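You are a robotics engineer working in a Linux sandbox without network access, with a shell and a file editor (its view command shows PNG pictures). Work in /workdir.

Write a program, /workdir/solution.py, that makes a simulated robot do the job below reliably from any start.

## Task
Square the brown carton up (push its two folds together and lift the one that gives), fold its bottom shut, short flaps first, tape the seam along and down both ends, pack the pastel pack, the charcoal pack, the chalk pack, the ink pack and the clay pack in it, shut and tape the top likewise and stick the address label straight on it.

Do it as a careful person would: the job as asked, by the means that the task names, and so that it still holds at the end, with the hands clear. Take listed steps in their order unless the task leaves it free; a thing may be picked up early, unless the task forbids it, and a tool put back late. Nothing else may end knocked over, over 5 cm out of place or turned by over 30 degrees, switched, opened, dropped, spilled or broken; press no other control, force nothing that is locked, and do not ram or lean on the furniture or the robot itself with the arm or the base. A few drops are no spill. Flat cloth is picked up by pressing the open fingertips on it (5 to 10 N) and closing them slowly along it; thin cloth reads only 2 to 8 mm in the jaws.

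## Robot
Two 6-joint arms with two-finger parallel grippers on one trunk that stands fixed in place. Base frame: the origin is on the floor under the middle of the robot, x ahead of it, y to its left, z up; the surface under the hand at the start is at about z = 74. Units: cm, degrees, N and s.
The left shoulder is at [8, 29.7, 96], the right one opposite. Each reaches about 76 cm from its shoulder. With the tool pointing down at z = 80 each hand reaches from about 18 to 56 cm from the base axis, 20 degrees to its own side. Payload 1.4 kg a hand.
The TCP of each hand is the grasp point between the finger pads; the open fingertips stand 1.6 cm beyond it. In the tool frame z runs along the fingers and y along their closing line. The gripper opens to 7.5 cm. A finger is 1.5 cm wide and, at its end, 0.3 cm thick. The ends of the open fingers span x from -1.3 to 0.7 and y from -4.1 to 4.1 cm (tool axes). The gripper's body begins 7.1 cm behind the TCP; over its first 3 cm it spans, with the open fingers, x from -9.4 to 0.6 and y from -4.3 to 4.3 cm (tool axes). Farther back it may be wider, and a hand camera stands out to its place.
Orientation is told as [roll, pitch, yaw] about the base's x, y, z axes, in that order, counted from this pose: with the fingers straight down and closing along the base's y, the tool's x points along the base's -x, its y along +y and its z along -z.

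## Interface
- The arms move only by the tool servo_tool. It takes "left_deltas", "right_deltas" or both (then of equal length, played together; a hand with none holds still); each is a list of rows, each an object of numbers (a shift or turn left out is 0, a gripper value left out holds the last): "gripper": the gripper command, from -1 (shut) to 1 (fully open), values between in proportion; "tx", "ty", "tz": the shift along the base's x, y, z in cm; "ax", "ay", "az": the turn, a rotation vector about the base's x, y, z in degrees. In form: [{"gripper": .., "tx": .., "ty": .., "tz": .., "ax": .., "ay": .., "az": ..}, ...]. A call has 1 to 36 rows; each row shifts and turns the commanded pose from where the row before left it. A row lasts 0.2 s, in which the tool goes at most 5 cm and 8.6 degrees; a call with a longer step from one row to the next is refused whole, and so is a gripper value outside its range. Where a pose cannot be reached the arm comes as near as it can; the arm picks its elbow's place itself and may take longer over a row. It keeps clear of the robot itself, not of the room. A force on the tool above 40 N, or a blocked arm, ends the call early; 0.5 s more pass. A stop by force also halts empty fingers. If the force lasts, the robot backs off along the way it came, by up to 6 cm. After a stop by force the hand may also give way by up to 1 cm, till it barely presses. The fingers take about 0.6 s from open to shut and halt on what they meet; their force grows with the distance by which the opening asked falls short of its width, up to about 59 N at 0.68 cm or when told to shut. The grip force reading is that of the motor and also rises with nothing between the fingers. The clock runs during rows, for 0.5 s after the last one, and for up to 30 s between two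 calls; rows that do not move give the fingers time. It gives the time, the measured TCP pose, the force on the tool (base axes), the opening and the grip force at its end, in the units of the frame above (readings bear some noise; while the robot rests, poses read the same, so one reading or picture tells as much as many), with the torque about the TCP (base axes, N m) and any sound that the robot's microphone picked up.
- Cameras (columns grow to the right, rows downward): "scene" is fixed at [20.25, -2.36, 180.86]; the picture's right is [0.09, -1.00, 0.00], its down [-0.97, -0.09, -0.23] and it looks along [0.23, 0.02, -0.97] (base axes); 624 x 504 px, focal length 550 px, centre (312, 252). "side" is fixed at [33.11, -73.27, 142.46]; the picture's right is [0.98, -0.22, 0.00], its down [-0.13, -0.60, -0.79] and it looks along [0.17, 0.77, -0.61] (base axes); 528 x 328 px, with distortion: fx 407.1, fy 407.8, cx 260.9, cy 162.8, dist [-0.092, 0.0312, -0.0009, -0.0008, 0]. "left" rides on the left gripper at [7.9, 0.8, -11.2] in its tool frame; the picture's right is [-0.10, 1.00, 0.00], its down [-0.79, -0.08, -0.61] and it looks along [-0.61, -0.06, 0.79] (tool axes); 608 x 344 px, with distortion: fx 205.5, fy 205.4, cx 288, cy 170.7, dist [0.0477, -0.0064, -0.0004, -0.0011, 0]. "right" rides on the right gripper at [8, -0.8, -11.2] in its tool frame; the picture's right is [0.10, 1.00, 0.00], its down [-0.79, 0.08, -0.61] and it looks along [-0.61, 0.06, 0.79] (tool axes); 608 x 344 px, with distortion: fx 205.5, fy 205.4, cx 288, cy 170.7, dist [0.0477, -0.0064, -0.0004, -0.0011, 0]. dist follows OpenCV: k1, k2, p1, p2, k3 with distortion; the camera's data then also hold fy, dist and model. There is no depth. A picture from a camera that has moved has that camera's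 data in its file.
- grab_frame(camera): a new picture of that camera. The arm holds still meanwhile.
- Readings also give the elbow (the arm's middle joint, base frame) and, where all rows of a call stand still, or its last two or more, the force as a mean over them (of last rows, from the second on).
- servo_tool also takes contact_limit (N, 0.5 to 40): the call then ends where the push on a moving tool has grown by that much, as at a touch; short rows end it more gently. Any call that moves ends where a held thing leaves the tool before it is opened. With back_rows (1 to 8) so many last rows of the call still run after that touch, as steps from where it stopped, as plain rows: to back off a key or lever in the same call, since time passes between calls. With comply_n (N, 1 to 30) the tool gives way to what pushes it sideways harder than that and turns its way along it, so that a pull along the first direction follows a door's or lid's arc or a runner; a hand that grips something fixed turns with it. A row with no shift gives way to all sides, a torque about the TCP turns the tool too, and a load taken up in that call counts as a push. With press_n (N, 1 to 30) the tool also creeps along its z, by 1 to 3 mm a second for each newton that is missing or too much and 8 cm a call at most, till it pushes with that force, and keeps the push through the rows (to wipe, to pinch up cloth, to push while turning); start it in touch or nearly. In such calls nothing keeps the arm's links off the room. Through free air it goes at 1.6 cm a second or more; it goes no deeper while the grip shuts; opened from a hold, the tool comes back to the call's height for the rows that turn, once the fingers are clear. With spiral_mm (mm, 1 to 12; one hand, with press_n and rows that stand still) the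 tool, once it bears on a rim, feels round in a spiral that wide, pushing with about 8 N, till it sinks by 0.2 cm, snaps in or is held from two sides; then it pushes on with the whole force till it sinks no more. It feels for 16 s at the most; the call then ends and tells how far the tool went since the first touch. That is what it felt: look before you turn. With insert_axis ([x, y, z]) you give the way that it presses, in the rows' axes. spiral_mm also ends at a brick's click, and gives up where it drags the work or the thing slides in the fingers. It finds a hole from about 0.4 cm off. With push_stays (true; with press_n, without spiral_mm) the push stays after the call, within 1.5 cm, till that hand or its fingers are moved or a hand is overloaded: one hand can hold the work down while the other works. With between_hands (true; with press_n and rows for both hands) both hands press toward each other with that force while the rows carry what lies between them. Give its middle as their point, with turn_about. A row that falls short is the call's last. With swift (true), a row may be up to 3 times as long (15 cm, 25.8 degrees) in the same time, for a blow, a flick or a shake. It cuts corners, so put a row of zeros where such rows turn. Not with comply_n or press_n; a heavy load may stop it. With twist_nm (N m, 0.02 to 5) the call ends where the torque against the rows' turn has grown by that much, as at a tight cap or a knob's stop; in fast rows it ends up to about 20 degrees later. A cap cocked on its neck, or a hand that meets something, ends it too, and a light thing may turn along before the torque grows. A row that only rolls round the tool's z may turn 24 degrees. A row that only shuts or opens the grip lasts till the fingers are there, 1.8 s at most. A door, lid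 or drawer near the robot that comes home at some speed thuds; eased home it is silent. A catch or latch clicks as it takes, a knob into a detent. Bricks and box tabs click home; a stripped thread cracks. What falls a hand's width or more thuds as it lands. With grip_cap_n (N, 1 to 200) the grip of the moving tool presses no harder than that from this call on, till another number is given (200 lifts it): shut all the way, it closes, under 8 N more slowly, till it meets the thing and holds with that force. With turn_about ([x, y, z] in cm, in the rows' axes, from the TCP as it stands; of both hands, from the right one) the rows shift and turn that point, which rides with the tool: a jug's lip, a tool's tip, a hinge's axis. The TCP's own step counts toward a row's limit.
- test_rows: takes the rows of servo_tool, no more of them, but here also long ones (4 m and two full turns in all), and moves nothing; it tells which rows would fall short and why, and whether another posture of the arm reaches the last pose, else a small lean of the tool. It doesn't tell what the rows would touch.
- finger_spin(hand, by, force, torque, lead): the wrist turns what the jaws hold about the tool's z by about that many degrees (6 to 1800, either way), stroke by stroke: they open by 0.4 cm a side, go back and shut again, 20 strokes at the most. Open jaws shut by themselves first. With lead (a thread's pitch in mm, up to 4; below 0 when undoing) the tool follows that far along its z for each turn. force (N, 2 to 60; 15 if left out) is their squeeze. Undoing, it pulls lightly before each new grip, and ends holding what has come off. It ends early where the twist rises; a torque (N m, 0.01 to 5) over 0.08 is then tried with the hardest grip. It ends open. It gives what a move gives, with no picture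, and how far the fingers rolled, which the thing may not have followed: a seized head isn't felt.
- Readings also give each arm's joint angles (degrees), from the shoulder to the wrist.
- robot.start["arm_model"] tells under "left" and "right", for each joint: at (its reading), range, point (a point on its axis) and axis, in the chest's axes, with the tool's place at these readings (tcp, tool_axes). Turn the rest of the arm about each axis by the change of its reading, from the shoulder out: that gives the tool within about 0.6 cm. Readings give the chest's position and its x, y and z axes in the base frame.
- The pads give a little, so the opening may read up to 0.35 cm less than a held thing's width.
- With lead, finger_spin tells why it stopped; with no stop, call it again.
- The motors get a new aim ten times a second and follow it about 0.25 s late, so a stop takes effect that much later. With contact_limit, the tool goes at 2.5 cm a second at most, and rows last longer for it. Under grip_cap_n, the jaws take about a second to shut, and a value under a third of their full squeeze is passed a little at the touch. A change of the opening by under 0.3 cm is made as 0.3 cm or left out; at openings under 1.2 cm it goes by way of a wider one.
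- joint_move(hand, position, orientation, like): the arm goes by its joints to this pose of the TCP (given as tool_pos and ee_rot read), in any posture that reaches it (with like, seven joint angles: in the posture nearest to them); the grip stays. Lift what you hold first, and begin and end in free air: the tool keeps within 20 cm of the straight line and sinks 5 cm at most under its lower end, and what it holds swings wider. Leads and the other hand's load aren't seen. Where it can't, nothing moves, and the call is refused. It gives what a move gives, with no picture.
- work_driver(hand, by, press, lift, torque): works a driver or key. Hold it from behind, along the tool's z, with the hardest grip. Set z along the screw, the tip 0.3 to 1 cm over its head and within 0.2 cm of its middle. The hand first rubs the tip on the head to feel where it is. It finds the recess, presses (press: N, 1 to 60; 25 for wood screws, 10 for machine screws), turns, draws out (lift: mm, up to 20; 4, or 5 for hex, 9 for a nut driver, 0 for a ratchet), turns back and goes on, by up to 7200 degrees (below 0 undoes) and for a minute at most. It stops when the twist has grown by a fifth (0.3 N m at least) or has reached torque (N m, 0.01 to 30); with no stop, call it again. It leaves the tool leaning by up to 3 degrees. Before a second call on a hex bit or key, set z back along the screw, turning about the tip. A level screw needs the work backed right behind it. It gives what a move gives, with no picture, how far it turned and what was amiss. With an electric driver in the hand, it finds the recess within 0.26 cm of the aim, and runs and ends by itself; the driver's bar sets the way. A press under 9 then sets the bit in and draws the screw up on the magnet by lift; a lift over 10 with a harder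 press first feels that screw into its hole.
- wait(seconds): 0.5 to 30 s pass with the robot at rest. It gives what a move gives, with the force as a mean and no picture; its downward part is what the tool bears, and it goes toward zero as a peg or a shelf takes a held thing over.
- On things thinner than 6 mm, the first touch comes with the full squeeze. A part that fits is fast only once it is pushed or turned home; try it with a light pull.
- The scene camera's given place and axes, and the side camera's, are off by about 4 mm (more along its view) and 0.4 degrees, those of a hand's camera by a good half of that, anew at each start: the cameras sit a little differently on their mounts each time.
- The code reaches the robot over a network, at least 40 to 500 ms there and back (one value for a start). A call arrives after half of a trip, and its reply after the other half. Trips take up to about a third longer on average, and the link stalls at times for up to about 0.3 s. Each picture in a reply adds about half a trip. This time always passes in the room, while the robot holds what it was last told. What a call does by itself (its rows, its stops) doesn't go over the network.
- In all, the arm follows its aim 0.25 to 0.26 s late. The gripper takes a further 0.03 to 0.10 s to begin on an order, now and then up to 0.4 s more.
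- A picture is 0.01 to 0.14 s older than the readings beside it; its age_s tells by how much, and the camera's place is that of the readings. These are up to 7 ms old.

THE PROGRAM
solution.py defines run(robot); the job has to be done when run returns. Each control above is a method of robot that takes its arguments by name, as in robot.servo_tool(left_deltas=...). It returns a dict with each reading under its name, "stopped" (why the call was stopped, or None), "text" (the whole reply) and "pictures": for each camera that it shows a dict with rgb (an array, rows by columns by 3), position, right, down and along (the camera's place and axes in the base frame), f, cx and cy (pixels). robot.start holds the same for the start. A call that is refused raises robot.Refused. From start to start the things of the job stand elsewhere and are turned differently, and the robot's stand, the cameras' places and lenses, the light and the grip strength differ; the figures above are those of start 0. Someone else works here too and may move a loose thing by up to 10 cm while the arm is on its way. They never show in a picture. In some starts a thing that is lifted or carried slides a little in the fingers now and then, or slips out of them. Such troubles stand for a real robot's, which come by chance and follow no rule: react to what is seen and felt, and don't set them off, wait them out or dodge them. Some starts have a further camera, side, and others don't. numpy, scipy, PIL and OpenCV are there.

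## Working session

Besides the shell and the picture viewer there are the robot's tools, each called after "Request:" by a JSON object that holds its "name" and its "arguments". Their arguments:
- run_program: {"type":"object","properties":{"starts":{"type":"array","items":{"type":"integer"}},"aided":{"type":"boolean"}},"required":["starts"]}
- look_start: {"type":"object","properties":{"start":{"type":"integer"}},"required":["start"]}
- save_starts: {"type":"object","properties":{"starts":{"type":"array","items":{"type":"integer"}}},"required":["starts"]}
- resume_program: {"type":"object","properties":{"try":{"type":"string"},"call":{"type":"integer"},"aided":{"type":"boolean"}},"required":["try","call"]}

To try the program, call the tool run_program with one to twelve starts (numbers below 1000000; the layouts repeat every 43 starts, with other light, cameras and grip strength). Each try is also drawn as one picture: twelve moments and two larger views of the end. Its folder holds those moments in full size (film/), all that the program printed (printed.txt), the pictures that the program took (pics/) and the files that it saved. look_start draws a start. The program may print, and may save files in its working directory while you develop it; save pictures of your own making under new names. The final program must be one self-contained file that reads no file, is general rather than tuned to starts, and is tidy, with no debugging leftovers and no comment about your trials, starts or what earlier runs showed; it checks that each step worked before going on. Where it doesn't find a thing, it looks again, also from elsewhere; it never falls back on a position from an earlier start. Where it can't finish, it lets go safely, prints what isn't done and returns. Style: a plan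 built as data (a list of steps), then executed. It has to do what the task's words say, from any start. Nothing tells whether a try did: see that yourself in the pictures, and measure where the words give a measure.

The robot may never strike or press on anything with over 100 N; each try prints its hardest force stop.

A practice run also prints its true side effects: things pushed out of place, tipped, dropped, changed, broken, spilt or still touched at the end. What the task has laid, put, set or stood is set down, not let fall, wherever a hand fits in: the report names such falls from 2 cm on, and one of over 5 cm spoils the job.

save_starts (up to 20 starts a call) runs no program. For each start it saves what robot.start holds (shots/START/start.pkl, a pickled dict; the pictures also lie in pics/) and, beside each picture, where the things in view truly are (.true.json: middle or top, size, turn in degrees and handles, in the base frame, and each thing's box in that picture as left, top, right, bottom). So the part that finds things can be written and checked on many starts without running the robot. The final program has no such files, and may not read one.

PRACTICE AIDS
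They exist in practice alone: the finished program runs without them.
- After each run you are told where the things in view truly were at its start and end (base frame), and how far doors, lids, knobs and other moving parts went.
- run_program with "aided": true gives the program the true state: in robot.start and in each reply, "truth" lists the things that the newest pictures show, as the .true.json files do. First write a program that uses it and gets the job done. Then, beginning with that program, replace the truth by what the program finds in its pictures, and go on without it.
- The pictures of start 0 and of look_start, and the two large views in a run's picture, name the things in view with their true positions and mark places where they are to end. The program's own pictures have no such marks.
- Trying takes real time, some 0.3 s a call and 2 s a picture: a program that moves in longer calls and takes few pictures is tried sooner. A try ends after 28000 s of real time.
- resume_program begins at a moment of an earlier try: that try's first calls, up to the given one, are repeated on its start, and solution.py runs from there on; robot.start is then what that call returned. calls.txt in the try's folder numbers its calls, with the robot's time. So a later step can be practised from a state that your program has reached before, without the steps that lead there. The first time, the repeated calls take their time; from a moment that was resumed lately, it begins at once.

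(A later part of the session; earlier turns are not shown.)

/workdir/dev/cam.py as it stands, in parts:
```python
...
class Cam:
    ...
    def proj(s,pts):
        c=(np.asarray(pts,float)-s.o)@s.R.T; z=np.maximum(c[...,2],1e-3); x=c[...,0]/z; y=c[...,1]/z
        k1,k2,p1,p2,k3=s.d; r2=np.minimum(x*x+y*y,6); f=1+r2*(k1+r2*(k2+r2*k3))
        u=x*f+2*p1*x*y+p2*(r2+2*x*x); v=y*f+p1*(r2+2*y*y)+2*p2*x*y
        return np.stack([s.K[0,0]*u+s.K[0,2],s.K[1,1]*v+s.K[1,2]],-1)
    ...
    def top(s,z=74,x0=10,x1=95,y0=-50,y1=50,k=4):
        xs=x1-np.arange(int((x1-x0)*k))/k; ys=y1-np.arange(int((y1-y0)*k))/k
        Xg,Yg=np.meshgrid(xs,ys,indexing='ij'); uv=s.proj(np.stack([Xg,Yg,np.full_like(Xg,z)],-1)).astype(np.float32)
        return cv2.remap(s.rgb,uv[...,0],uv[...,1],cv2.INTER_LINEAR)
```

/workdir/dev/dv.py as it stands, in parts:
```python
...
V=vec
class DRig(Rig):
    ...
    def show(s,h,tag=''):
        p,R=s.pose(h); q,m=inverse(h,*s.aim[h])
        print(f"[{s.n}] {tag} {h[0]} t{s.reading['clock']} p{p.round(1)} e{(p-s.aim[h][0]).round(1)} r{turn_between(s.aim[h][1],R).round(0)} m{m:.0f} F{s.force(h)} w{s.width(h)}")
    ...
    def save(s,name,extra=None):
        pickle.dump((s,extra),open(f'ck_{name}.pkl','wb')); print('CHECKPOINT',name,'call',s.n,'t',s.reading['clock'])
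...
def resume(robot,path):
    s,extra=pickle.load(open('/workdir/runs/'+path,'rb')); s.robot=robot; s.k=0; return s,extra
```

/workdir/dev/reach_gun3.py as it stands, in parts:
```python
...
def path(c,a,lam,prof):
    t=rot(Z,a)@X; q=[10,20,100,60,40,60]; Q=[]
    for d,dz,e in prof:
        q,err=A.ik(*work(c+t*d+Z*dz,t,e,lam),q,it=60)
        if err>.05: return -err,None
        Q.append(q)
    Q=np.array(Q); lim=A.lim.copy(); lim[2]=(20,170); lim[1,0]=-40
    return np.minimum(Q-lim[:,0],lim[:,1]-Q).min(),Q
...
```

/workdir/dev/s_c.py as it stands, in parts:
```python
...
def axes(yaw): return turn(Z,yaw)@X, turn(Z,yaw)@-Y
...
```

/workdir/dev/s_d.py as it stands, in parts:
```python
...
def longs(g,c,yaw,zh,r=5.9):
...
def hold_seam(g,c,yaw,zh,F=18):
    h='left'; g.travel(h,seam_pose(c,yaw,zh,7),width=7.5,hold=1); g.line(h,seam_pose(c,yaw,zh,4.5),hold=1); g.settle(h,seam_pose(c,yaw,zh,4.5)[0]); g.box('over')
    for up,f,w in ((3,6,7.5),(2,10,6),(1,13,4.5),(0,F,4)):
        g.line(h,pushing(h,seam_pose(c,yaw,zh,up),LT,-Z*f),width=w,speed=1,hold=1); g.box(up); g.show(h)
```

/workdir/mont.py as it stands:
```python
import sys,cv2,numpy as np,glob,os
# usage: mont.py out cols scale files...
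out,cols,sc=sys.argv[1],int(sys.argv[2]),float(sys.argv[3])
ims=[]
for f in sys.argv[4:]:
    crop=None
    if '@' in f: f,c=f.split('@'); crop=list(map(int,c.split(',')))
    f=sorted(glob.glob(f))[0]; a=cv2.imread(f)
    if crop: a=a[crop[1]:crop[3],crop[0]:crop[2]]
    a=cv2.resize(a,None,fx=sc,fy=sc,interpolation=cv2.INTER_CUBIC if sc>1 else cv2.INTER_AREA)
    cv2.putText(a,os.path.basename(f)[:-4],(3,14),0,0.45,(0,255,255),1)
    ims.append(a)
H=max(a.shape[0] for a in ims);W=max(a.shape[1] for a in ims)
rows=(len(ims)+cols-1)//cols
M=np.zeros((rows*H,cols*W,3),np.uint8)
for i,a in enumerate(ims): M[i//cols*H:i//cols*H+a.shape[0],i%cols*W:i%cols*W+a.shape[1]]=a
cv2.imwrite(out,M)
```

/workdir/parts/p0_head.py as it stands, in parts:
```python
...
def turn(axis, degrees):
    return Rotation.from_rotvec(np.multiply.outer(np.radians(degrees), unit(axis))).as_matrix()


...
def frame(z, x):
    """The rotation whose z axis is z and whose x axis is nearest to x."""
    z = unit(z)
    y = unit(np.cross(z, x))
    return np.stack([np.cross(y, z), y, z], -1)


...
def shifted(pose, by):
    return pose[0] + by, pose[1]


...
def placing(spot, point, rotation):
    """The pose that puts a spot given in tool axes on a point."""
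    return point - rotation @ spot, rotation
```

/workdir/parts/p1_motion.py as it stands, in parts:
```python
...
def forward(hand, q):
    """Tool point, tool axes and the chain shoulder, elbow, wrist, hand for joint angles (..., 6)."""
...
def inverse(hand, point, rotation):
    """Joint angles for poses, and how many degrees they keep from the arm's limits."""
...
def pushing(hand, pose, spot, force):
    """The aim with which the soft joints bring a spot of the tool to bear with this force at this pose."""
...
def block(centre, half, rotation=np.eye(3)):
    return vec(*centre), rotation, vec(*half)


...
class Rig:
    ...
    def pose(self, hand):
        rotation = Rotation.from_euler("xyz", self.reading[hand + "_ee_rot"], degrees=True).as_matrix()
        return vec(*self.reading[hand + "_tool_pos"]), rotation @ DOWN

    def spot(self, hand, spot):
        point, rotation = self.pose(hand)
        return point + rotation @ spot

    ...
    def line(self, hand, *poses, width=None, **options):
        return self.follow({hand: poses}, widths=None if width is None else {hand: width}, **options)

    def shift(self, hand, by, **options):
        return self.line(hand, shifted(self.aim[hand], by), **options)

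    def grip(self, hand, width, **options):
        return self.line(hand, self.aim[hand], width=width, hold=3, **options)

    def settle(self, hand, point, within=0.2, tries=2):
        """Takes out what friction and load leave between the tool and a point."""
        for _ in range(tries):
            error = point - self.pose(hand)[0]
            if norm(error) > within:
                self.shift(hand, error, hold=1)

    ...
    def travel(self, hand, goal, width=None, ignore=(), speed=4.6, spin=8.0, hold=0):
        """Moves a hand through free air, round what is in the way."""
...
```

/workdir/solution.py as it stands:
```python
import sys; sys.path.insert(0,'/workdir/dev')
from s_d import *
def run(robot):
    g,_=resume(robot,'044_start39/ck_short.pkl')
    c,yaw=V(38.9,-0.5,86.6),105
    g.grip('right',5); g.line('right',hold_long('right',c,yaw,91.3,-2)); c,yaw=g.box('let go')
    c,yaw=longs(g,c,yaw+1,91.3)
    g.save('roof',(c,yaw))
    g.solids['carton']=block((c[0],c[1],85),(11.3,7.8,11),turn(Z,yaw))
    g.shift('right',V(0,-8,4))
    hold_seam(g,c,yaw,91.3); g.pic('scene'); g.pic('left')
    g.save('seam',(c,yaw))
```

Request:
{"name": "resume_program", "arguments": {"try": "044_start39", "call": 124, "aided": true}}

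```text
start 39: the program ran to its end; ended at 214 s after 39 calls; force stops 0; side effects: parcel back bottom is still touched; parcel front bottom is still touched; picture: runs/045_start39/film.png
truly, at the start (base frame, cm): brown carton middle [33.1, 3.2, 74.2], turned -80.0 degrees; pastel pack middle [41.2, 26.0, 75.2], turned -178.0 degrees; brown carton inside top [28.7, 2.5, 81.8], turned -80.0 degrees; charcoal pack middle [30.7, 37.0, 75.1], turned 94.0 degrees; chalk pack middle [55.1, 13.8, 75.4], turned -60.0 degrees; ink pack middle [63.8, 33.4, 76.0], turned -92.0 degrees; clay pack middle [63.3, 2.5, 75.2], turned -75.0 degrees; address label middle [68.5, -21.7, 81.5], turned -100.0 degrees; brown carton front bottom flap middle [24.3, 1.8, 74.2], turned to 0.0 degrees (shut 90.0, open 0.0); brown carton left bottom flap middle [24.1, 5.3, 74.8], turned to 0.0 degrees (shut 90.0, open 0.0); brown carton back bottom flap middle [26.8, -13.0, 75.1], turned to 0.0 degrees (shut 90.0, open 0.0); brown carton left wall middle [32.5, 6.7, 74.8], turned to 2.0 degrees (shut 90.0, open 0.0); brown carton back wall middle [35.6, -11.5, 75.1], turned to 178.0 degrees (shut 90.0, open 0.0); brown carton right bottom flap middle [27.8, -16.4, 74.4], turned to -0.0 degrees (shut 90.0, open 0.0); brown carton right wall middle [36.2, -15.0, 74.4], turned to 2.0 degrees (shut 90.0, open 0.0); brown carton front top flap middle [41.8, 4.7, 74.2], turned to 0.0 degrees (shut 90.0, open 0.0)
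truly, at the end (base frame, cm): brown carton middle [30.0, -4.2, 86.6], turned -56.0 degrees; pastel pack middle [41.2, 26.0, 75.2], turned -178.0 degrees; brown carton inside top [36.4, 0.1, 91.1], turned -56.0 degrees; charcoal pack middle [30.7, 37.0, 75.1], turned 94.0 degrees; chalk pack middle [55.1, 13.8, 75.4], turned -60.0 degrees; ink pack middle [63.8, 33.4, 76.0], turned -92.0 degrees; clay pack middle [63.3, 2.5, 75.2], turned -75.0 degrees; address label middle [68.5, -21.7, 81.5], turned -100.0 degrees; brown carton left bottom flap middle [32.4, 5.9, 90.9], turned to 95.7 degrees (shut 90.0, open 0.0); brown carton left wall middle [30.4, 9.1, 86.6], turned to 87.5 degrees (shut 90.0, open 0.0); brown carton back bottom flap middle [40.0, 1.7, 91.8], turned to 88.8 degrees (shut 90.0, open 0.0); brown carton front bottom flap middle [33.2, -2.1, 91.7], turned to 90.5 degrees (shut 90.0, open 0.0); brown carton right bottom flap middle [40.8, -6.2, 91.2], turned to 91.4 degrees (shut 90.0, open 0.0); brown carton back wall middle [43.2, 3.8, 86.6], turned to 92.5 degrees (shut 90.0, open 0.0); brown carton left top flap middle [30.4, 9.1, 78.2], turned to -0.0 degrees (shut 90.0, open 0.0); brown carton right wall middle [42.8, -9.5, 86.6], turned to 87.5 degrees (shut 90.0, open 0.0)
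truly, parts that move: brown carton front bottom flap turns from 90 (shut) to 0 (open) degrees: 0 at the start, -1.1 to 90.5 on the way, 90.5 at the end; brown carton left bottom flap turns from 90 (shut) to 0 (open) degrees: 0 at the start, 0 to 162.9 on the way, 95.7 at the end; brown carton back bottom flap turns from 90 (shut) to 0 (open) degrees: 0 at the start, -1.1 to 90.4 on the way, 88.8 at the end; brown carton left wall turns from 90 (shut) to 0 (open) degrees: 2 at the start, 2 to 92.4 on the way, 87.5 at the end; brown carton back wall turns from 90 (shut) to 0 (open) degrees: 178 at the start, 87.6 to 178 on the way, 92.5 at the end; brown carton right bottom flap turns from 90 (shut) to 0 (open) degrees: -0 at the start, -0 to 157.6 on the way, 91.4 at the end; brown carton right wall turns from 90 (shut) to 0 (open) degrees: 2 at the start, 2 to 92.4 on the way, 87.5 at the end; brown carton front top flap turns from 90 (shut) to 0 (open) degrees: 0 at the start, -1.4 to 0 on the way, -1.4 at the end
 9.9    right th 37 r 5.9 F 10.9 goal 41 c [38.4 -0.2 86.6] yaw 116.0 axis [[0.0, 0.0, 1.0]] shear 92.4 bb33 fb37 lb96 rb92 F [10.  2.  4.] [-9. -2.  5.]
    left th 45 r 5.4 F 10.8    right th 45 r 5.9 F 11.8 goal 46 c [38.2 -0.2 86.6] yaw 116.0 axis [[0.0, 0.0, 1.0]] shear 92.4 bb38 fb44 lb96 rb92 F [12.  1.  4.] [-10.  -2.   6.]
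    left th 52 r 5.6 F 11.6    right th 53 r 5.8 F 12.5 goal 53 c [38.  -0.3 86.6] yaw 117.0 axis [[0.0, 0.0, 1.0]] shear 92.4 bb44 bt-2 fb55 lb96 rb92 F [12. -1.  6.] [-9. -2.  6.]
    left th 63 r 6.3 F 12.1    right th 71 r 6.2 F 12.0 goal 61 c [37.2 -0.6 86.6] yaw 120.0 axis [[0.0, 0.0, 1.0]] shear 92.4 bb51 bt-3 fb73 lb96 rb92 F [ 9. -1.  7.] [-5.  1.  5.]
    left th 83 r 7.1 F 11.8    right th 87 r 6.0 F 11.3 goal 75 c [36.8 -0.6 86.6] yaw 122.0 axis [[0.0, 0.0, 1.0]] shear 92.4 bb86 bt-4 fb88 lb96 rb92 F [ 4. -2.  8.] [-2.  2.  5.]
held c [36.9 -0.4 86.6] yaw 122.0 axis [[0.0, 0.0, 1.0]] shear 92.4 bb90 bt-2 fb90 lb96 rb92 F [-0. -2. 12.] [ 2.  4. 10.]
[146]  l t197.9 p[38.7  4.1 93.9] e[ 3.9 -3.6  5.6] r[ -9. -14.  -3.] m56 F[-0.1 -1.5 12.1] w0.0
[146]  r t197.9 p[38.3 -4.8 93.3] e[1.1 3.1 3.5] r[ 9. -3.  1.] m28 F[1.9 4.4 9.9] w0.0
free c [36.8 -0.4 86.6] yaw 122.0 axis [[0.0, 0.0, 1.0]] shear 87.4 bb53 fb53 lb96 rb91 F [ 1. -0. -1.] [-0. -0. -2.]
CHECKPOINT roof call 148 t 201.9
   !! [149] ['right hand out of reach, approached as far as the arm can: row 2 (row 2: joint 4 at its end (1 is at the shoulder); short by 2.6 cm and 0.0 degrees)']
over c [36.5 -0.3 86.6] yaw 124.0 axis [[0.0, 0.0, 1.0]] shear 87.4 bb53 fb56 lb96 rb91 F [ 1. -0.  1.] [ 0.  0. -1.]
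3 c [36.5 -0.3 86.6] yaw 124.0 axis [[0.0, 0.0, 1.0]] shear 87.4 bb55 fb71 lb96 rb91 F [ 2. -0.  4.] [-1.  1. -0.]
[155]  l t208.8 p[32.2  7.3 96. ] e[ 1.4 -1.   1.9] r[-3. -5. -1.] m50 F[ 1.5 -0.4  4.1] w7.5
2 c [36.6 -0.3 86.6] yaw 124.0 axis [[0.0, 0.0, 1.0]] shear 87.4 bb72 fb81 lb96 rb91 F [ 0. -1.  9.] [-0. -0. -0.]
[157]  l t210.4 p[32.1  7.4 95.1] e[ 2.5 -2.   3.2] r[-5. -8. -1.] m50 F[ 0.5 -1.1  8.8] w5.98
1 c [36.5 -0.2 86.6] yaw 124.0 axis [[0.0, 0.0, 1.0]] shear 87.4 bb88 fb90 lb96 rb91 F [ 0.  1. 15.] [-0.  1. -0.]
[159]  l t212.0 p[31.9  7.4 94. ] e[ 3.3 -2.9  4. ] r[ -7. -10.  -1.] m50 F[ 0.3  0.8 15. ] w4.43
0 c [36.6 -0.2 86.6] yaw 124.0 axis [[0.0, 0.0, 1.0]] shear 87.5 bb89 fb90 lb96 rb91 F [-1.  1. 22.] [ 1.  0. -1.]
[161]  l t213.8 p[31.6  7.7 93.4] e[ 4.7 -4.1  5.6] r[-11. -14.  -1.] m49 F[-1.   1.3 22. ] w4.06
CHECKPOINT seam call 163 t 213.8
```

```bash
cd /workdir && head -14 runs/045_start39/printed.txt | cut -c1-230 | sed 's/np.float64//g'
```

```text
let go c [38.8 -0.5 86.6] yaw 105.0 axis [[0.0, 0.0, 1.0]] shear 92.3 lb96 rb92 F [-1.  1. -0.] [ 1.  0. -1.]
    left th 25 r 5.2 F 9.0    right th 19 r 6.1 F 9.0 goal 20 c [39.  -0.2 86.6] yaw 116.0 axis [[0.0, 0.0, 1.0]] shear 87.4 bb31 fb13 lb96 rb92 F [6. 0. 3.] [-8. -2. -0.]
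    left th 35 r 5.3 F 9.1    right th 30 r 6.1 F 9.7 goal 30 c [38.7 -0.2 86.6] yaw 116.0 axis [[0.0, 0.0, 1.0]] shear 88.2 bb32 fb28 lb96 rb92 F [9. 0. 4.] [-9. -2.  2.]
    left th 40 r 5.4 F 9.9    right th 37 r 5.9 F 10.9 goal 41 c [38.4 -0.2 86.6] yaw 116.0 axis [[0.0, 0.0, 1.0]] shear 92.4 bb33 fb37 lb96 rb92 F [10.  2.  4.] [-9. -2.  5.]
    left th 45 r 5.4 F 10.8    right th 45 r 5.9 F 11.8 goal 46 c [38.2 -0.2 86.6] yaw 116.0 axis [[0.0, 0.0, 1.0]] shear 92.4 bb38 fb44 lb96 rb92 F [12.  1.  4.] [-10.  -2.   6.]
    left th 52 r 5.6 F 11.6    right th 53 r 5.8 F 12.5 goal 53 c [38.  -0.3 86.6] yaw 117.0 axis [[0.0, 0.0, 1.0]] shear 92.4 bb44 bt-2 fb55 lb96 rb92 F [12. -1.  6.] [-9. -2.  6.]
    left th 63 r 6.3 F 12.1    right th 71 r 6.2 F 12.0 goal 61 c [37.2 -0.6 86.6] yaw 120.0 axis [[0.0, 0.0, 1.0]] shear 92.4 bb51 bt-3 fb73 lb96 rb92 F [ 9. -1.  7.] [-5.  1.  5.]
    left th 83 r 7.1 F 11.8    right th 87 r 6.0 F 11.3 goal 75 c [36.8 -0.6 86.6] yaw 122.0 axis [[0.0, 0.0, 1.0]] shear 92.4 bb86 bt-4 fb88 lb96 rb92 F [ 4. -2.  8.] [-2.  2.  5.]
held c [36.9 -0.4 86.6] yaw 122.0 axis [[0.0, 0.0, 1.0]] shear 92.4 bb90 bt-2 fb90 lb96 rb92 F [-0. -2. 12.] [ 2.  4. 10.]
[146]  l t197.9 p[38.7  4.1 93.9] e[ 3.9 -3.6  5.6] r[ -9. -14.  -3.] m56 F[-0.1 -1.5 12.1] w0.0
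[146]  r t197.9 p[38.3 -4.8 93.3] e[1.1 3.1 3.5] r[ 9. -3.  1.] m28 F[1.9 4.4 9.9] w0.0
free c [36.8 -0.4 86.6] yaw 122.0 axis [[0.0, 0.0, 1.0]] shear 87.4 bb53 fb53 lb96 rb91 F [ 1. -0. -1.] [-0. -0. -2.]
CHECKPOINT roof call 148 t 201.9
   !! [149] ['right hand out of reach, approached as far as the arm can: row 2 (row 2: joint 4 at its end (1 is at the shoulder); short by 2.6 cm and 0.0 degrees)']
```

```bash
cd /workdir
cat dev/reach_gun5.py; cat runs/033_start*/solution.py; ls runs/033*; cat runs/033*/printed.txt | cut -c1-250 | head -20
```

```text
import sys; sys.path.insert(0,'/workdir/dev')
from rig import *
ROLLER=V(23.5,-3.5,0)
def work(p,t,e,flip,lam,xg=3.5,tilt=0):
    e=np.radians(e); x=-(np.cos(e)*t+np.sin(e)*Z); z=np.cross(Z,t)
    R=rot(t,tilt)@np.array([x,np.cross(z,x),z]).T
    return p+R@(V(xg,0,-0.4)-ROLLER),R@rot(Y,-lam)@rot(Z,180*flip)@R0
prof=((-15,-3,72),(-12.4,-3.5,72),(-11.2,1.2,65),(0,1.2,52),(11.2,1.2,45),(12.4,-4.5,45),(13,-5,72),(12,6,60))
if __name__=='__main__':
  print('                    ',' '.join('%3d'%a for a in range(0,360,15)))
  for flip in (0,1):
    for lam in (-30,0,25,45):
        for cx in (32,40,49):
            s=''
            for a in range(0,360,15):
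                t=rot(Z,a)@X
                m=min(aik('right',*work(V(cx,-2,top)+t*d+Z*dz,t,e,flip,lam))[1] for d,dz,e in prof for top in(84.8,92))
                s+=' %3d'%m if m>-10 else '   .'
            print('flip',flip,'lam %3d'%lam,'x',cx,s)
import sys; sys.path.insert(0,'/workdir/dev')
from rig import *
def run(robot):
    g=Rig(robot); g.verbose=False
    try:
        g.go2((V(42,32,93),R_of([0,0,-100])),(V(36,-30,93),R0),hold=2)
        g.pic('right','gun')
        t=g.truth['red tape gun']; Rg=rot(Z,t['yaw']); H=V(*t['handles'][0]); print(t)
        nose=H+Rg@V(23,-2.5,0)
        for k,(yaw,pitch,d) in enumerate(((0,25,0),(60,20,0),(-60,20,0),(110,10,0),(-110,10,0))):
            R=rot(Y,-pitch)@rot(Z,yaw)@R0
            p=nose-R@V(5.5,0,0); p[2]=84
            try:
                g.go('right',p,R,hold=2); g.pic('right','n%d'%k)
            except RuntimeError as e: print(e)
    finally: g.done()
calls.txt
film
film.png
log.pkl
p01_gun_right.pkl
p01_gun_right.png
p02_n0_right.pkl
p02_n0_right.png
p03_n1_right.pkl
p03_n1_right.png
p04_n2_right.pkl
p04_n2_right.png
p05_n3_right.pkl
p05_n3_right.png
pics
printed.txt
solution.py
{'name': 'red tape gun', 'centre': [41.9, -30.9, 76.9], 'size': [30.7, 12.5, 5.8], 'yaw': 13.0, 'tilt': 0, 'foot_top_z': [74.0, 79.8], 'handles': [[33.2, -34.6, 76.9]]}
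unreachable right row 2 [ 54.32 -28.24  84.  ] [ -7.58   6.54 130.57] q[   6.88   38.11   88.03   43.92   91.2  -118.  ] e2.2260086313566427
```

```bash
cd /workdir && python3 mont.py v/a.png 2 1.0 runs/045_start39/p01__scene.png runs/045_start39/p02__left.png
```

```text
(no output)
```

View /workdir/v/a.png

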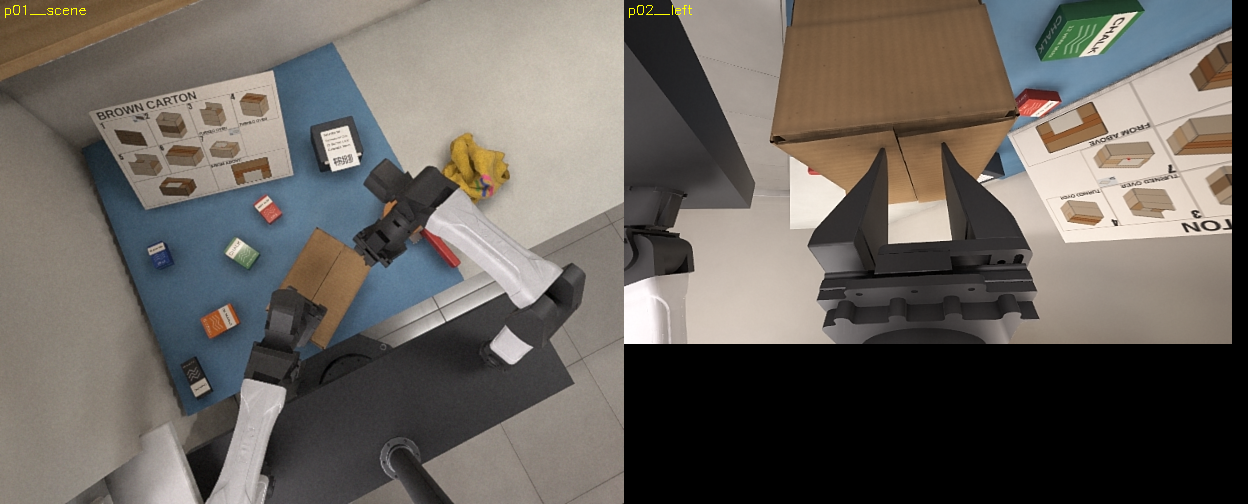

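```bash
cd /workdir && d=$(ls -d runs/033*); python3 - <<EOF
import sys; sys.path.insert(0,'/workdir/dev')
from dv import *
from cam import Cam
out=[]
for f,box in (('p01_gun_right',(-9,28,-9,10,18)),('p02_n0_right',(16,28,-8,4,40)),('p03_n1_right',(16,28,-8,4,40))):
    D=pickle.load(open('/workdir/$d/'+f+'.pkl','rb')); C=Cam(D['P']); print(D['truth'] and [t for t in D['truth'] if 'gun' in t['name']])
    x0,x1,y0,y1,k=box; xs,ys=np.meshgrid(np.arange(x0,x1,1/k),np.arange(y1,y0,-1/k))
    t=dict(yaw=13,H=V(33.2,-34.6,76.9)); Rg=turn(Z,13)
    P=np.stack([xs,ys,0*xs+(0 if k==18 else 2.5)],-1)@Rg.T+t['H']; uv=C.proj(P).astype(np.float32)
    cv2.imwrite('/workdir/v/g%d.png'%len(out),cv2.remap(C.rgb[:,:,::-1].copy(),uv[...,0],uv[...,1],cv2.INTER_CUBIC)); out.append(1)
EOF
python3 mont.py v/a.png 3 1.0 v/g0.png v/g1.png v/g2.png $d/p01_gun_right.png $d/p03_n1_right.png $d/p04_n2_right.png
```

```text
[{'name': 'red tape gun', 'centre': [41.9, -30.9, 76.9], 'size': [30.7, 12.5, 5.8], 'yaw': 13.0, 'tilt': 0, 'foot_top_z': [74.0, 79.8], 'handles': [[33.2, -34.6, 76.9]]}]
[{'name': 'red tape gun', 'centre': [41.9, -30.9, 76.9], 'size': [30.7, 12.5, 5.8], 'yaw': 13.0, 'tilt': 0, 'foot_top_z': [74.0, 79.8], 'handles': [[33.2, -34.6, 76.9]]}]
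[{'name': 'red tape gun', 'centre': [41.9, -30.9, 76.9], 'size': [30.7, 12.5, 5.8], 'yaw': 13.0, 'tilt': 0, 'foot_top_z': [74.0, 79.8], 'handles': [[33.2, -34.6, 76.9]]}]
```

View /workdir/v/a.png

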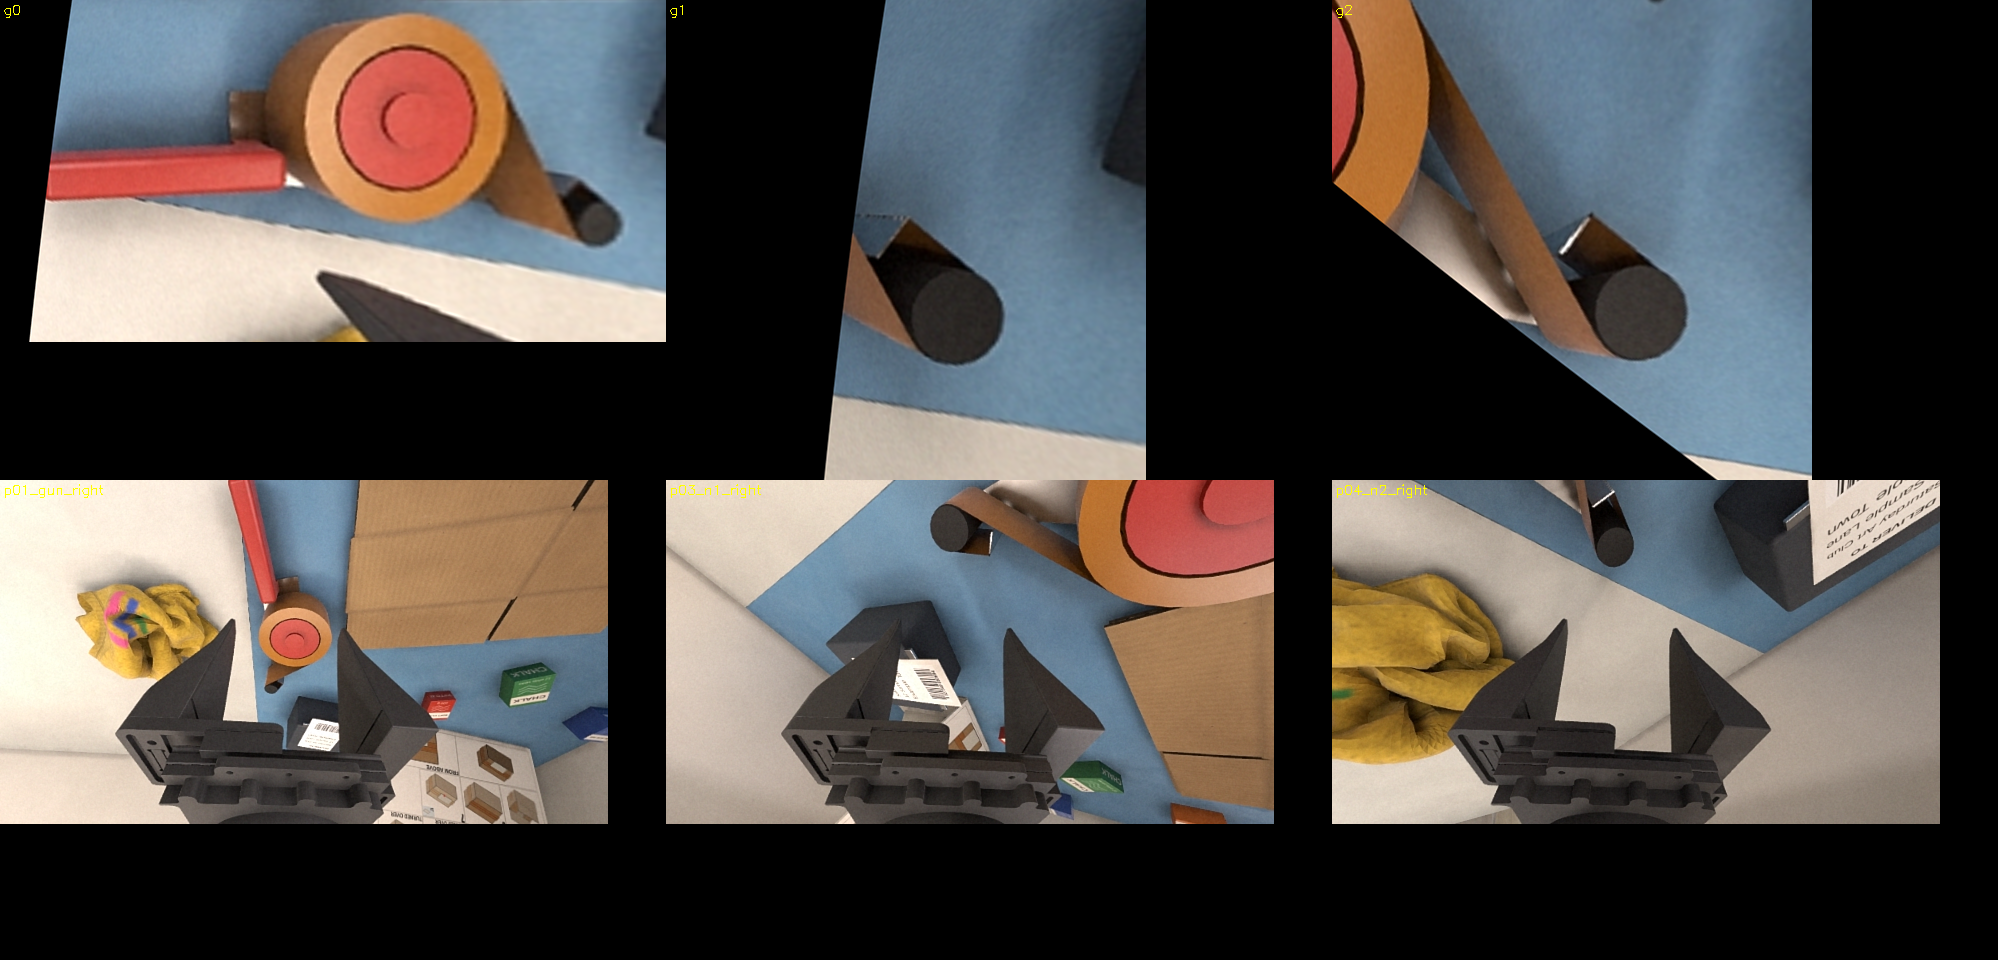

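```bash
cd /workdir && python3 - <<EOF
import sys; sys.path.insert(0,'/workdir/dev')
from dv import *
from cam import Cam
D=pickle.load(open('/workdir/runs/045_start39/p01__scene.pkl','rb')); C=Cam(D['P'])
im=C.top(74,10,90,-70,50,6)[:,:,::-1].copy()
for x in range(10,91,10): cv2.line(im,(0,(90-x)*6),(720,(90-x)*6),(255,255,255),1); cv2.putText(im,str(x),(2,(90-x)*6-2),0,0.4,(0,0,255))
for y in range(-70,51,10): cv2.line(im,((50-y)*6,0),((50-y)*6,480),(255,255,255),1); cv2.putText(im,str(y),((50-y)*6+2,12),0,0.4,(0,0,255))
cv2.imwrite('/workdir/v/a.png',im)
EOF
```

```text
(no output)
```

View /workdir/v/a.png

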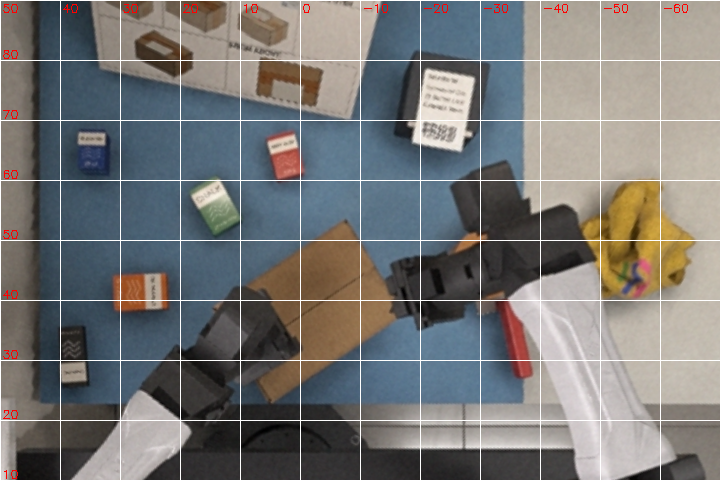

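```bash
cd /workdir && cat > dev/s_e.py <<'EOF'
from s_d import *
ROLLER=V(23.5,-3.5,0); ROLL=V(13,2.6,0); COM=V(11,1,0)
PLAIN=(V(1.5,0,-0.8),DOWN); FLIPPED=(V(5,0,-0.8),np.diag([1.,-1,-1]))
GUNBALLS=np.array([(13,2.6,0,5.5),(23.3,-3,1.3,1.8),(23.3,-3,-1.3,1.8),(19.5,0,0,2.7)]+[(x,0,0,1.5) for x in (-5,-2,1,4)])
def compose(a,b): return a[0]+a[1]@b[0],a[1]@b[1]
def inv(a): return -a[1].T@a[0],a[1].T
def local(grasp,p): return grasp[1].T@(p-grasp[0])
def carrying(pose,grasp,force=np.zeros(3)):
    h='right'; q=inverse(h,*pose)[0]
    a=inverse(h,*pushing(h,pose,local(grasp,COM),4.5*Z))[0]; b=inverse(h,*pushing(h,pose,local(grasp,ROLLER),force))[0]
    return forward(h,np.clip(a+b-q,JOINT_LOW+1,JOINT_HIGH-1))[:2]
def take_gun(g,G,grasp):
    h='right'; P=compose(G,grasp); g.solids.pop('gun',None); g.solids['gun']=block(G[0]+G[1]@V(16,1.5,0),(9,6.5,2.9),G[1])
    g.travel(h,shifted(P,Z*6),width=6,hold=1); g.settle(h,P[0]+Z*6,0.3,1); g.shift(h,-Z*6,speed=2,hold=1); g.settle(h,P[0],0.25); g.show(h,'at handle'); g.grip(h,0); g.show(h,'shut')
    del g.solids['gun']; g.load[h]=np.array([(*local(grasp,b[:3]),b[3]) for b in GUNBALLS])
    g.line(h,carrying(shifted(P,Z*2.5),grasp),speed=1,hold=1); g.show(h,'lifted')
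def put_gun(g,G,grasp):
    h='right'; P=compose(G,grasp)
    g.line(h,carrying(shifted(P,Z*2.5),grasp),speed=2,spin=5); g.line(h,shifted(P,Z*0.2),speed=0.6,hold=1); g.show(h,'down')
    g.grip(h,6); g.load[h]=np.zeros((0,4)); g.shift(h,Z*6)
def gun_truth(g,cam='right'):
    g.pic(cam,'gun'); t=g.truth['red tape gun']; print('gun',t['handles'],t['yaw'],t['tilt']); return V(*t['handles'][0]),turn(Z,t['yaw'])
def work(c,yaw,top,s,dz,e,side=0):
    t,B=axes(yaw); x=-(cos(e)*t+sin(e)*Z); R=frame(np.cross(Z,t),x)
    return compose(placing(ROLLER,V(*c[:2],top+dz)+t*s+B*side,R),FLIPPED)
def roller(g,c,yaw,top):
    t,B=axes(yaw); d=g.spot('right',local(FLIPPED,ROLLER))-V(*c[:2],top); x=g.pose('right')[1][:,0]
    return V(d@t,d[2],d@B,np.degrees(np.arctan2(-x[2],-x@t)))
EOF
cat > solution.py <<'EOF'
import sys; sys.path.insert(0,'/workdir/dev')
from s_e import *
def run(robot):
    g,(c,yaw)=resume(robot,'045_start39/ck_seam.pkl')
    c,yaw=V(36.6,-0.2,86.6),123; g.solids['carton']=block((c[0],c[1],83),(11.4,7.9,9),turn(Z,yaw)); g.solids['shirt']=block((50,-56,76),(10,10,3))
    G=(V(33.2,-34.6,76.9),turn(Z,13))
    take_gun(g,G,PLAIN); gun_truth(g)
    G=placing(ROLL,V(46,-28,76.9),turn(Z,48)); put_gun(g,G,PLAIN); G2=gun_truth(g); print(G[0])
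    take_gun(g,G2,FLIPPED); gun_truth(g)
    g.shift('right',Z*6)
    g.travel('right',carrying(work(c,yaw,91.85,-16,-3.5,72),FLIPPED),hold=2); g.show('right','ready'); print(roller(g,c,yaw,91.85))
    gun_truth(g); g.pic('scene'); g.box('ready')
    g.save('gun',(c,yaw))
EOF
```

```text
(no output)
```

Request:
{"name": "resume_program", "arguments": {"try": "045_start39", "call": 163, "aided": true}}

```text
start 39: the program ran to its end; ended at 257 s after 25 calls; force stops 0; side effects: parcel back bottom is still touched; parcel front bottom is still touched; parcel gun is still touched; picture: runs/046_start39/film.png
truly, at the start (base frame, cm): brown carton middle [33.1, 3.2, 74.2], turned -80.0 degrees; pastel pack middle [41.2, 26.0, 75.2], turned -178.0 degrees; brown carton inside top [28.7, 2.5, 81.8], turned -80.0 degrees; charcoal pack middle [30.7, 37.0, 75.1], turned 94.0 degrees; chalk pack middle [55.1, 13.8, 75.4], turned -60.0 degrees; ink pack middle [63.8, 33.4, 76.0], turned -92.0 degrees; clay pack middle [63.3, 2.5, 75.2], turned -75.0 degrees; address label middle [68.5, -21.7, 81.5], turned -100.0 degrees; brown carton front bottom flap middle [24.3, 1.8, 74.2], turned to 0.0 degrees (shut 90.0, open 0.0); brown carton left bottom flap middle [24.1, 5.3, 74.8], turned to 0.0 degrees (shut 90.0, open 0.0); brown carton back bottom flap middle [26.8, -13.0, 75.1], turned to 0.0 degrees (shut 90.0, open 0.0); brown carton left wall middle [32.5, 6.7, 74.8], turned to 2.0 degrees (shut 90.0, open 0.0); brown carton back wall middle [35.6, -11.5, 75.1], turned to 178.0 degrees (shut 90.0, open 0.0); brown carton right bottom flap middle [27.8, -16.4, 74.4], turned to -0.0 degrees (shut 90.0, open 0.0); brown carton right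 wall middle [36.2, -15.0, 74.4], turned to 2.0 degrees (shut 90.0, open 0.0); brown carton front top flap middle [41.8, 4.7, 74.2], turned to 0.0 degrees (shut 90.0, open 0.0)
truly, at the end (base frame, cm): brown carton middle [30.0, -4.2, 86.6], turned -56.0 degrees; pastel pack middle [41.2, 26.0, 75.2], turned -178.0 degrees; brown carton inside top [36.4, 0.1, 91.1], turned -56.0 degrees; charcoal pack middle [30.7, 37.0, 75.1], turned 94.0 degrees; chalk pack middle [55.1, 13.8, 75.4], turned -60.0 degrees; ink pack middle [63.8, 33.4, 76.0], turned -92.0 degrees; clay pack middle [63.3, 2.5, 75.2], turned -75.0 degrees; address label middle [68.5, -21.7, 81.5], turned -100.0 degrees; brown carton left bottom flap middle [32.4, 5.9, 90.9], turned to 95.7 degrees (shut 90.0, open 0.0); brown carton left wall middle [30.4, 9.1, 86.6], turned to 87.5 degrees (shut 90.0, open 0.0); red tape gun middle [44.7, -13.8, 105.9], turned -49.0 degrees; brown carton back bottom flap middle [40.0, 1.7, 91.8], turned to 89.1 degrees (shut 90.0, open 0.0); brown carton front bottom flap middle [33.2, -2.1, 91.7], turned to 90.5 degrees (shut 90.0, open 0.0); brown carton back wall middle [43.2, 3.8, 86.6], turned to 92.5 degrees (shut 90.0, open 0.0); brown carton left top flap middle [30.4, 9.1, 78.1], turned to -0.0 degrees (shut 90.0, open 0.0); brown carton right bottom flap middle [40.8, -6.3, 91.2], turned to 91.4 degrees (shut 90.0, open 0.0)
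truly, parts that move: brown carton front bottom flap turns from 90 (shut) to 0 (open) degrees: 0 at the start, -1.1 to 90.5 on the way, 90.5 at the end; brown carton left bottom flap turns from 90 (shut) to 0 (open) degrees: 0 at the start, 0 to 95.9 on the way, 95.7 at the end; brown carton back bottom flap turns from 90 (shut) to 0 (open) degrees: 0 at the start, -1.1 to 90.4 on the way, 89.1 at the end; brown carton left wall turns from 90 (shut) to 0 (open) degrees: 2 at the start, 2 to 92.4 on the way, 87.5 at the end; brown carton back wall turns from 90 (shut) to 0 (open) degrees: 178 at the start, 87.6 to 178 on the way, 92.5 at the end; brown carton right bottom flap turns from 90 (shut) to 0 (open) degrees: -0 at the start, -0 to 91.5 on the way, 91.4 at the end; brown carton right wall turns from 90 (shut) to 0 (open) degrees: 2 at the start, 2 to 92.4 on the way, 87.5 at the end; brown carton front top flap turns from 90 (shut) to 0 (open) degrees: 0 at the start, -1.4 to 0 on the way, -1.4 at the end
[167] at handle r t221.5 p[ 34.7 -34.3  76. ] e[0.4 0.2 1.6] r[-0. -1.  2.] m55 F[0.8 0.7 1. ] w5.95
[168] shut r t223.3 p[ 34.7 -34.3  76. ] e[0.4 0.2 1.5] r[-0. -1.  2.] m55 F[0.1 0.7 4.5] w2.22
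[169] lifted r t225.4 p[ 33.8 -34.2  79. ] e[-2.3  0.  -0.3] r[-1.  4.  2.] m55 F[ 0.1 -0.3 -4.9] w2.18
gun [[32.1, -34.6, 79.9]] 12.0 5
[172] down r t229.8 p[ 39.9 -38.2  77.7] e[-0.3  0.1  1.4] r[-1. -0.  1.] m52 F[-1.8  0.2 -0.8] w2.18
gun [[39.0, -39.9, 76.9]] 47.0 0
[ 39.23 -39.4   76.9 ]
[179] at handle r t242.6 p[ 42.6 -36.2  76.2] e[ 0.1 -0.6  1.8] r[-0.  0.  2.] m-0 F[ 0.1 -0.4  2. ] w5.98
[180] shut r t244.5 p[ 42.5 -36.1  76.2] e[-0.  -0.4  1.8] r[0. 0. 2.] m-0 F[-1.3 -1.8  4.4] w2.2
[181] lifted r t246.5 p[ 41.7 -36.1  78.6] e[-2.1 -0.2 -1.2] r[-1.  6.  1.] m1 F[ 0.3  0.5 -4.6] w2.18
gun [[38.4, -39.9, 79.3]] 46.0 2
[185] ready r t256.4 p[ 44.6 -11.2 108.9] e[-0.4 -0.1 -3. ] r[-3.  7. -1.] m35 F[ 0.1  0.6 -2.1] w2.18
[-16.29  -1.63   0.18  71.01]
gun [[42.1, -10.3, 114.4]] -49.0 93
ready c [36.6 -0.2 86.6] yaw 124.0 axis [[0.0, 0.0, 1.0]] shear 87.5 bb89 fb90 lb96 rb91 F [-2.  2. 21.] [ 0.  1. -2.]
CHECKPOINT gun call 188 t 256.4
```

```bash
cd /workdir && python3 mont.py v/a.png 3 0.9 'runs/046_start39/p0*.png'
```

```text
(no output)
```

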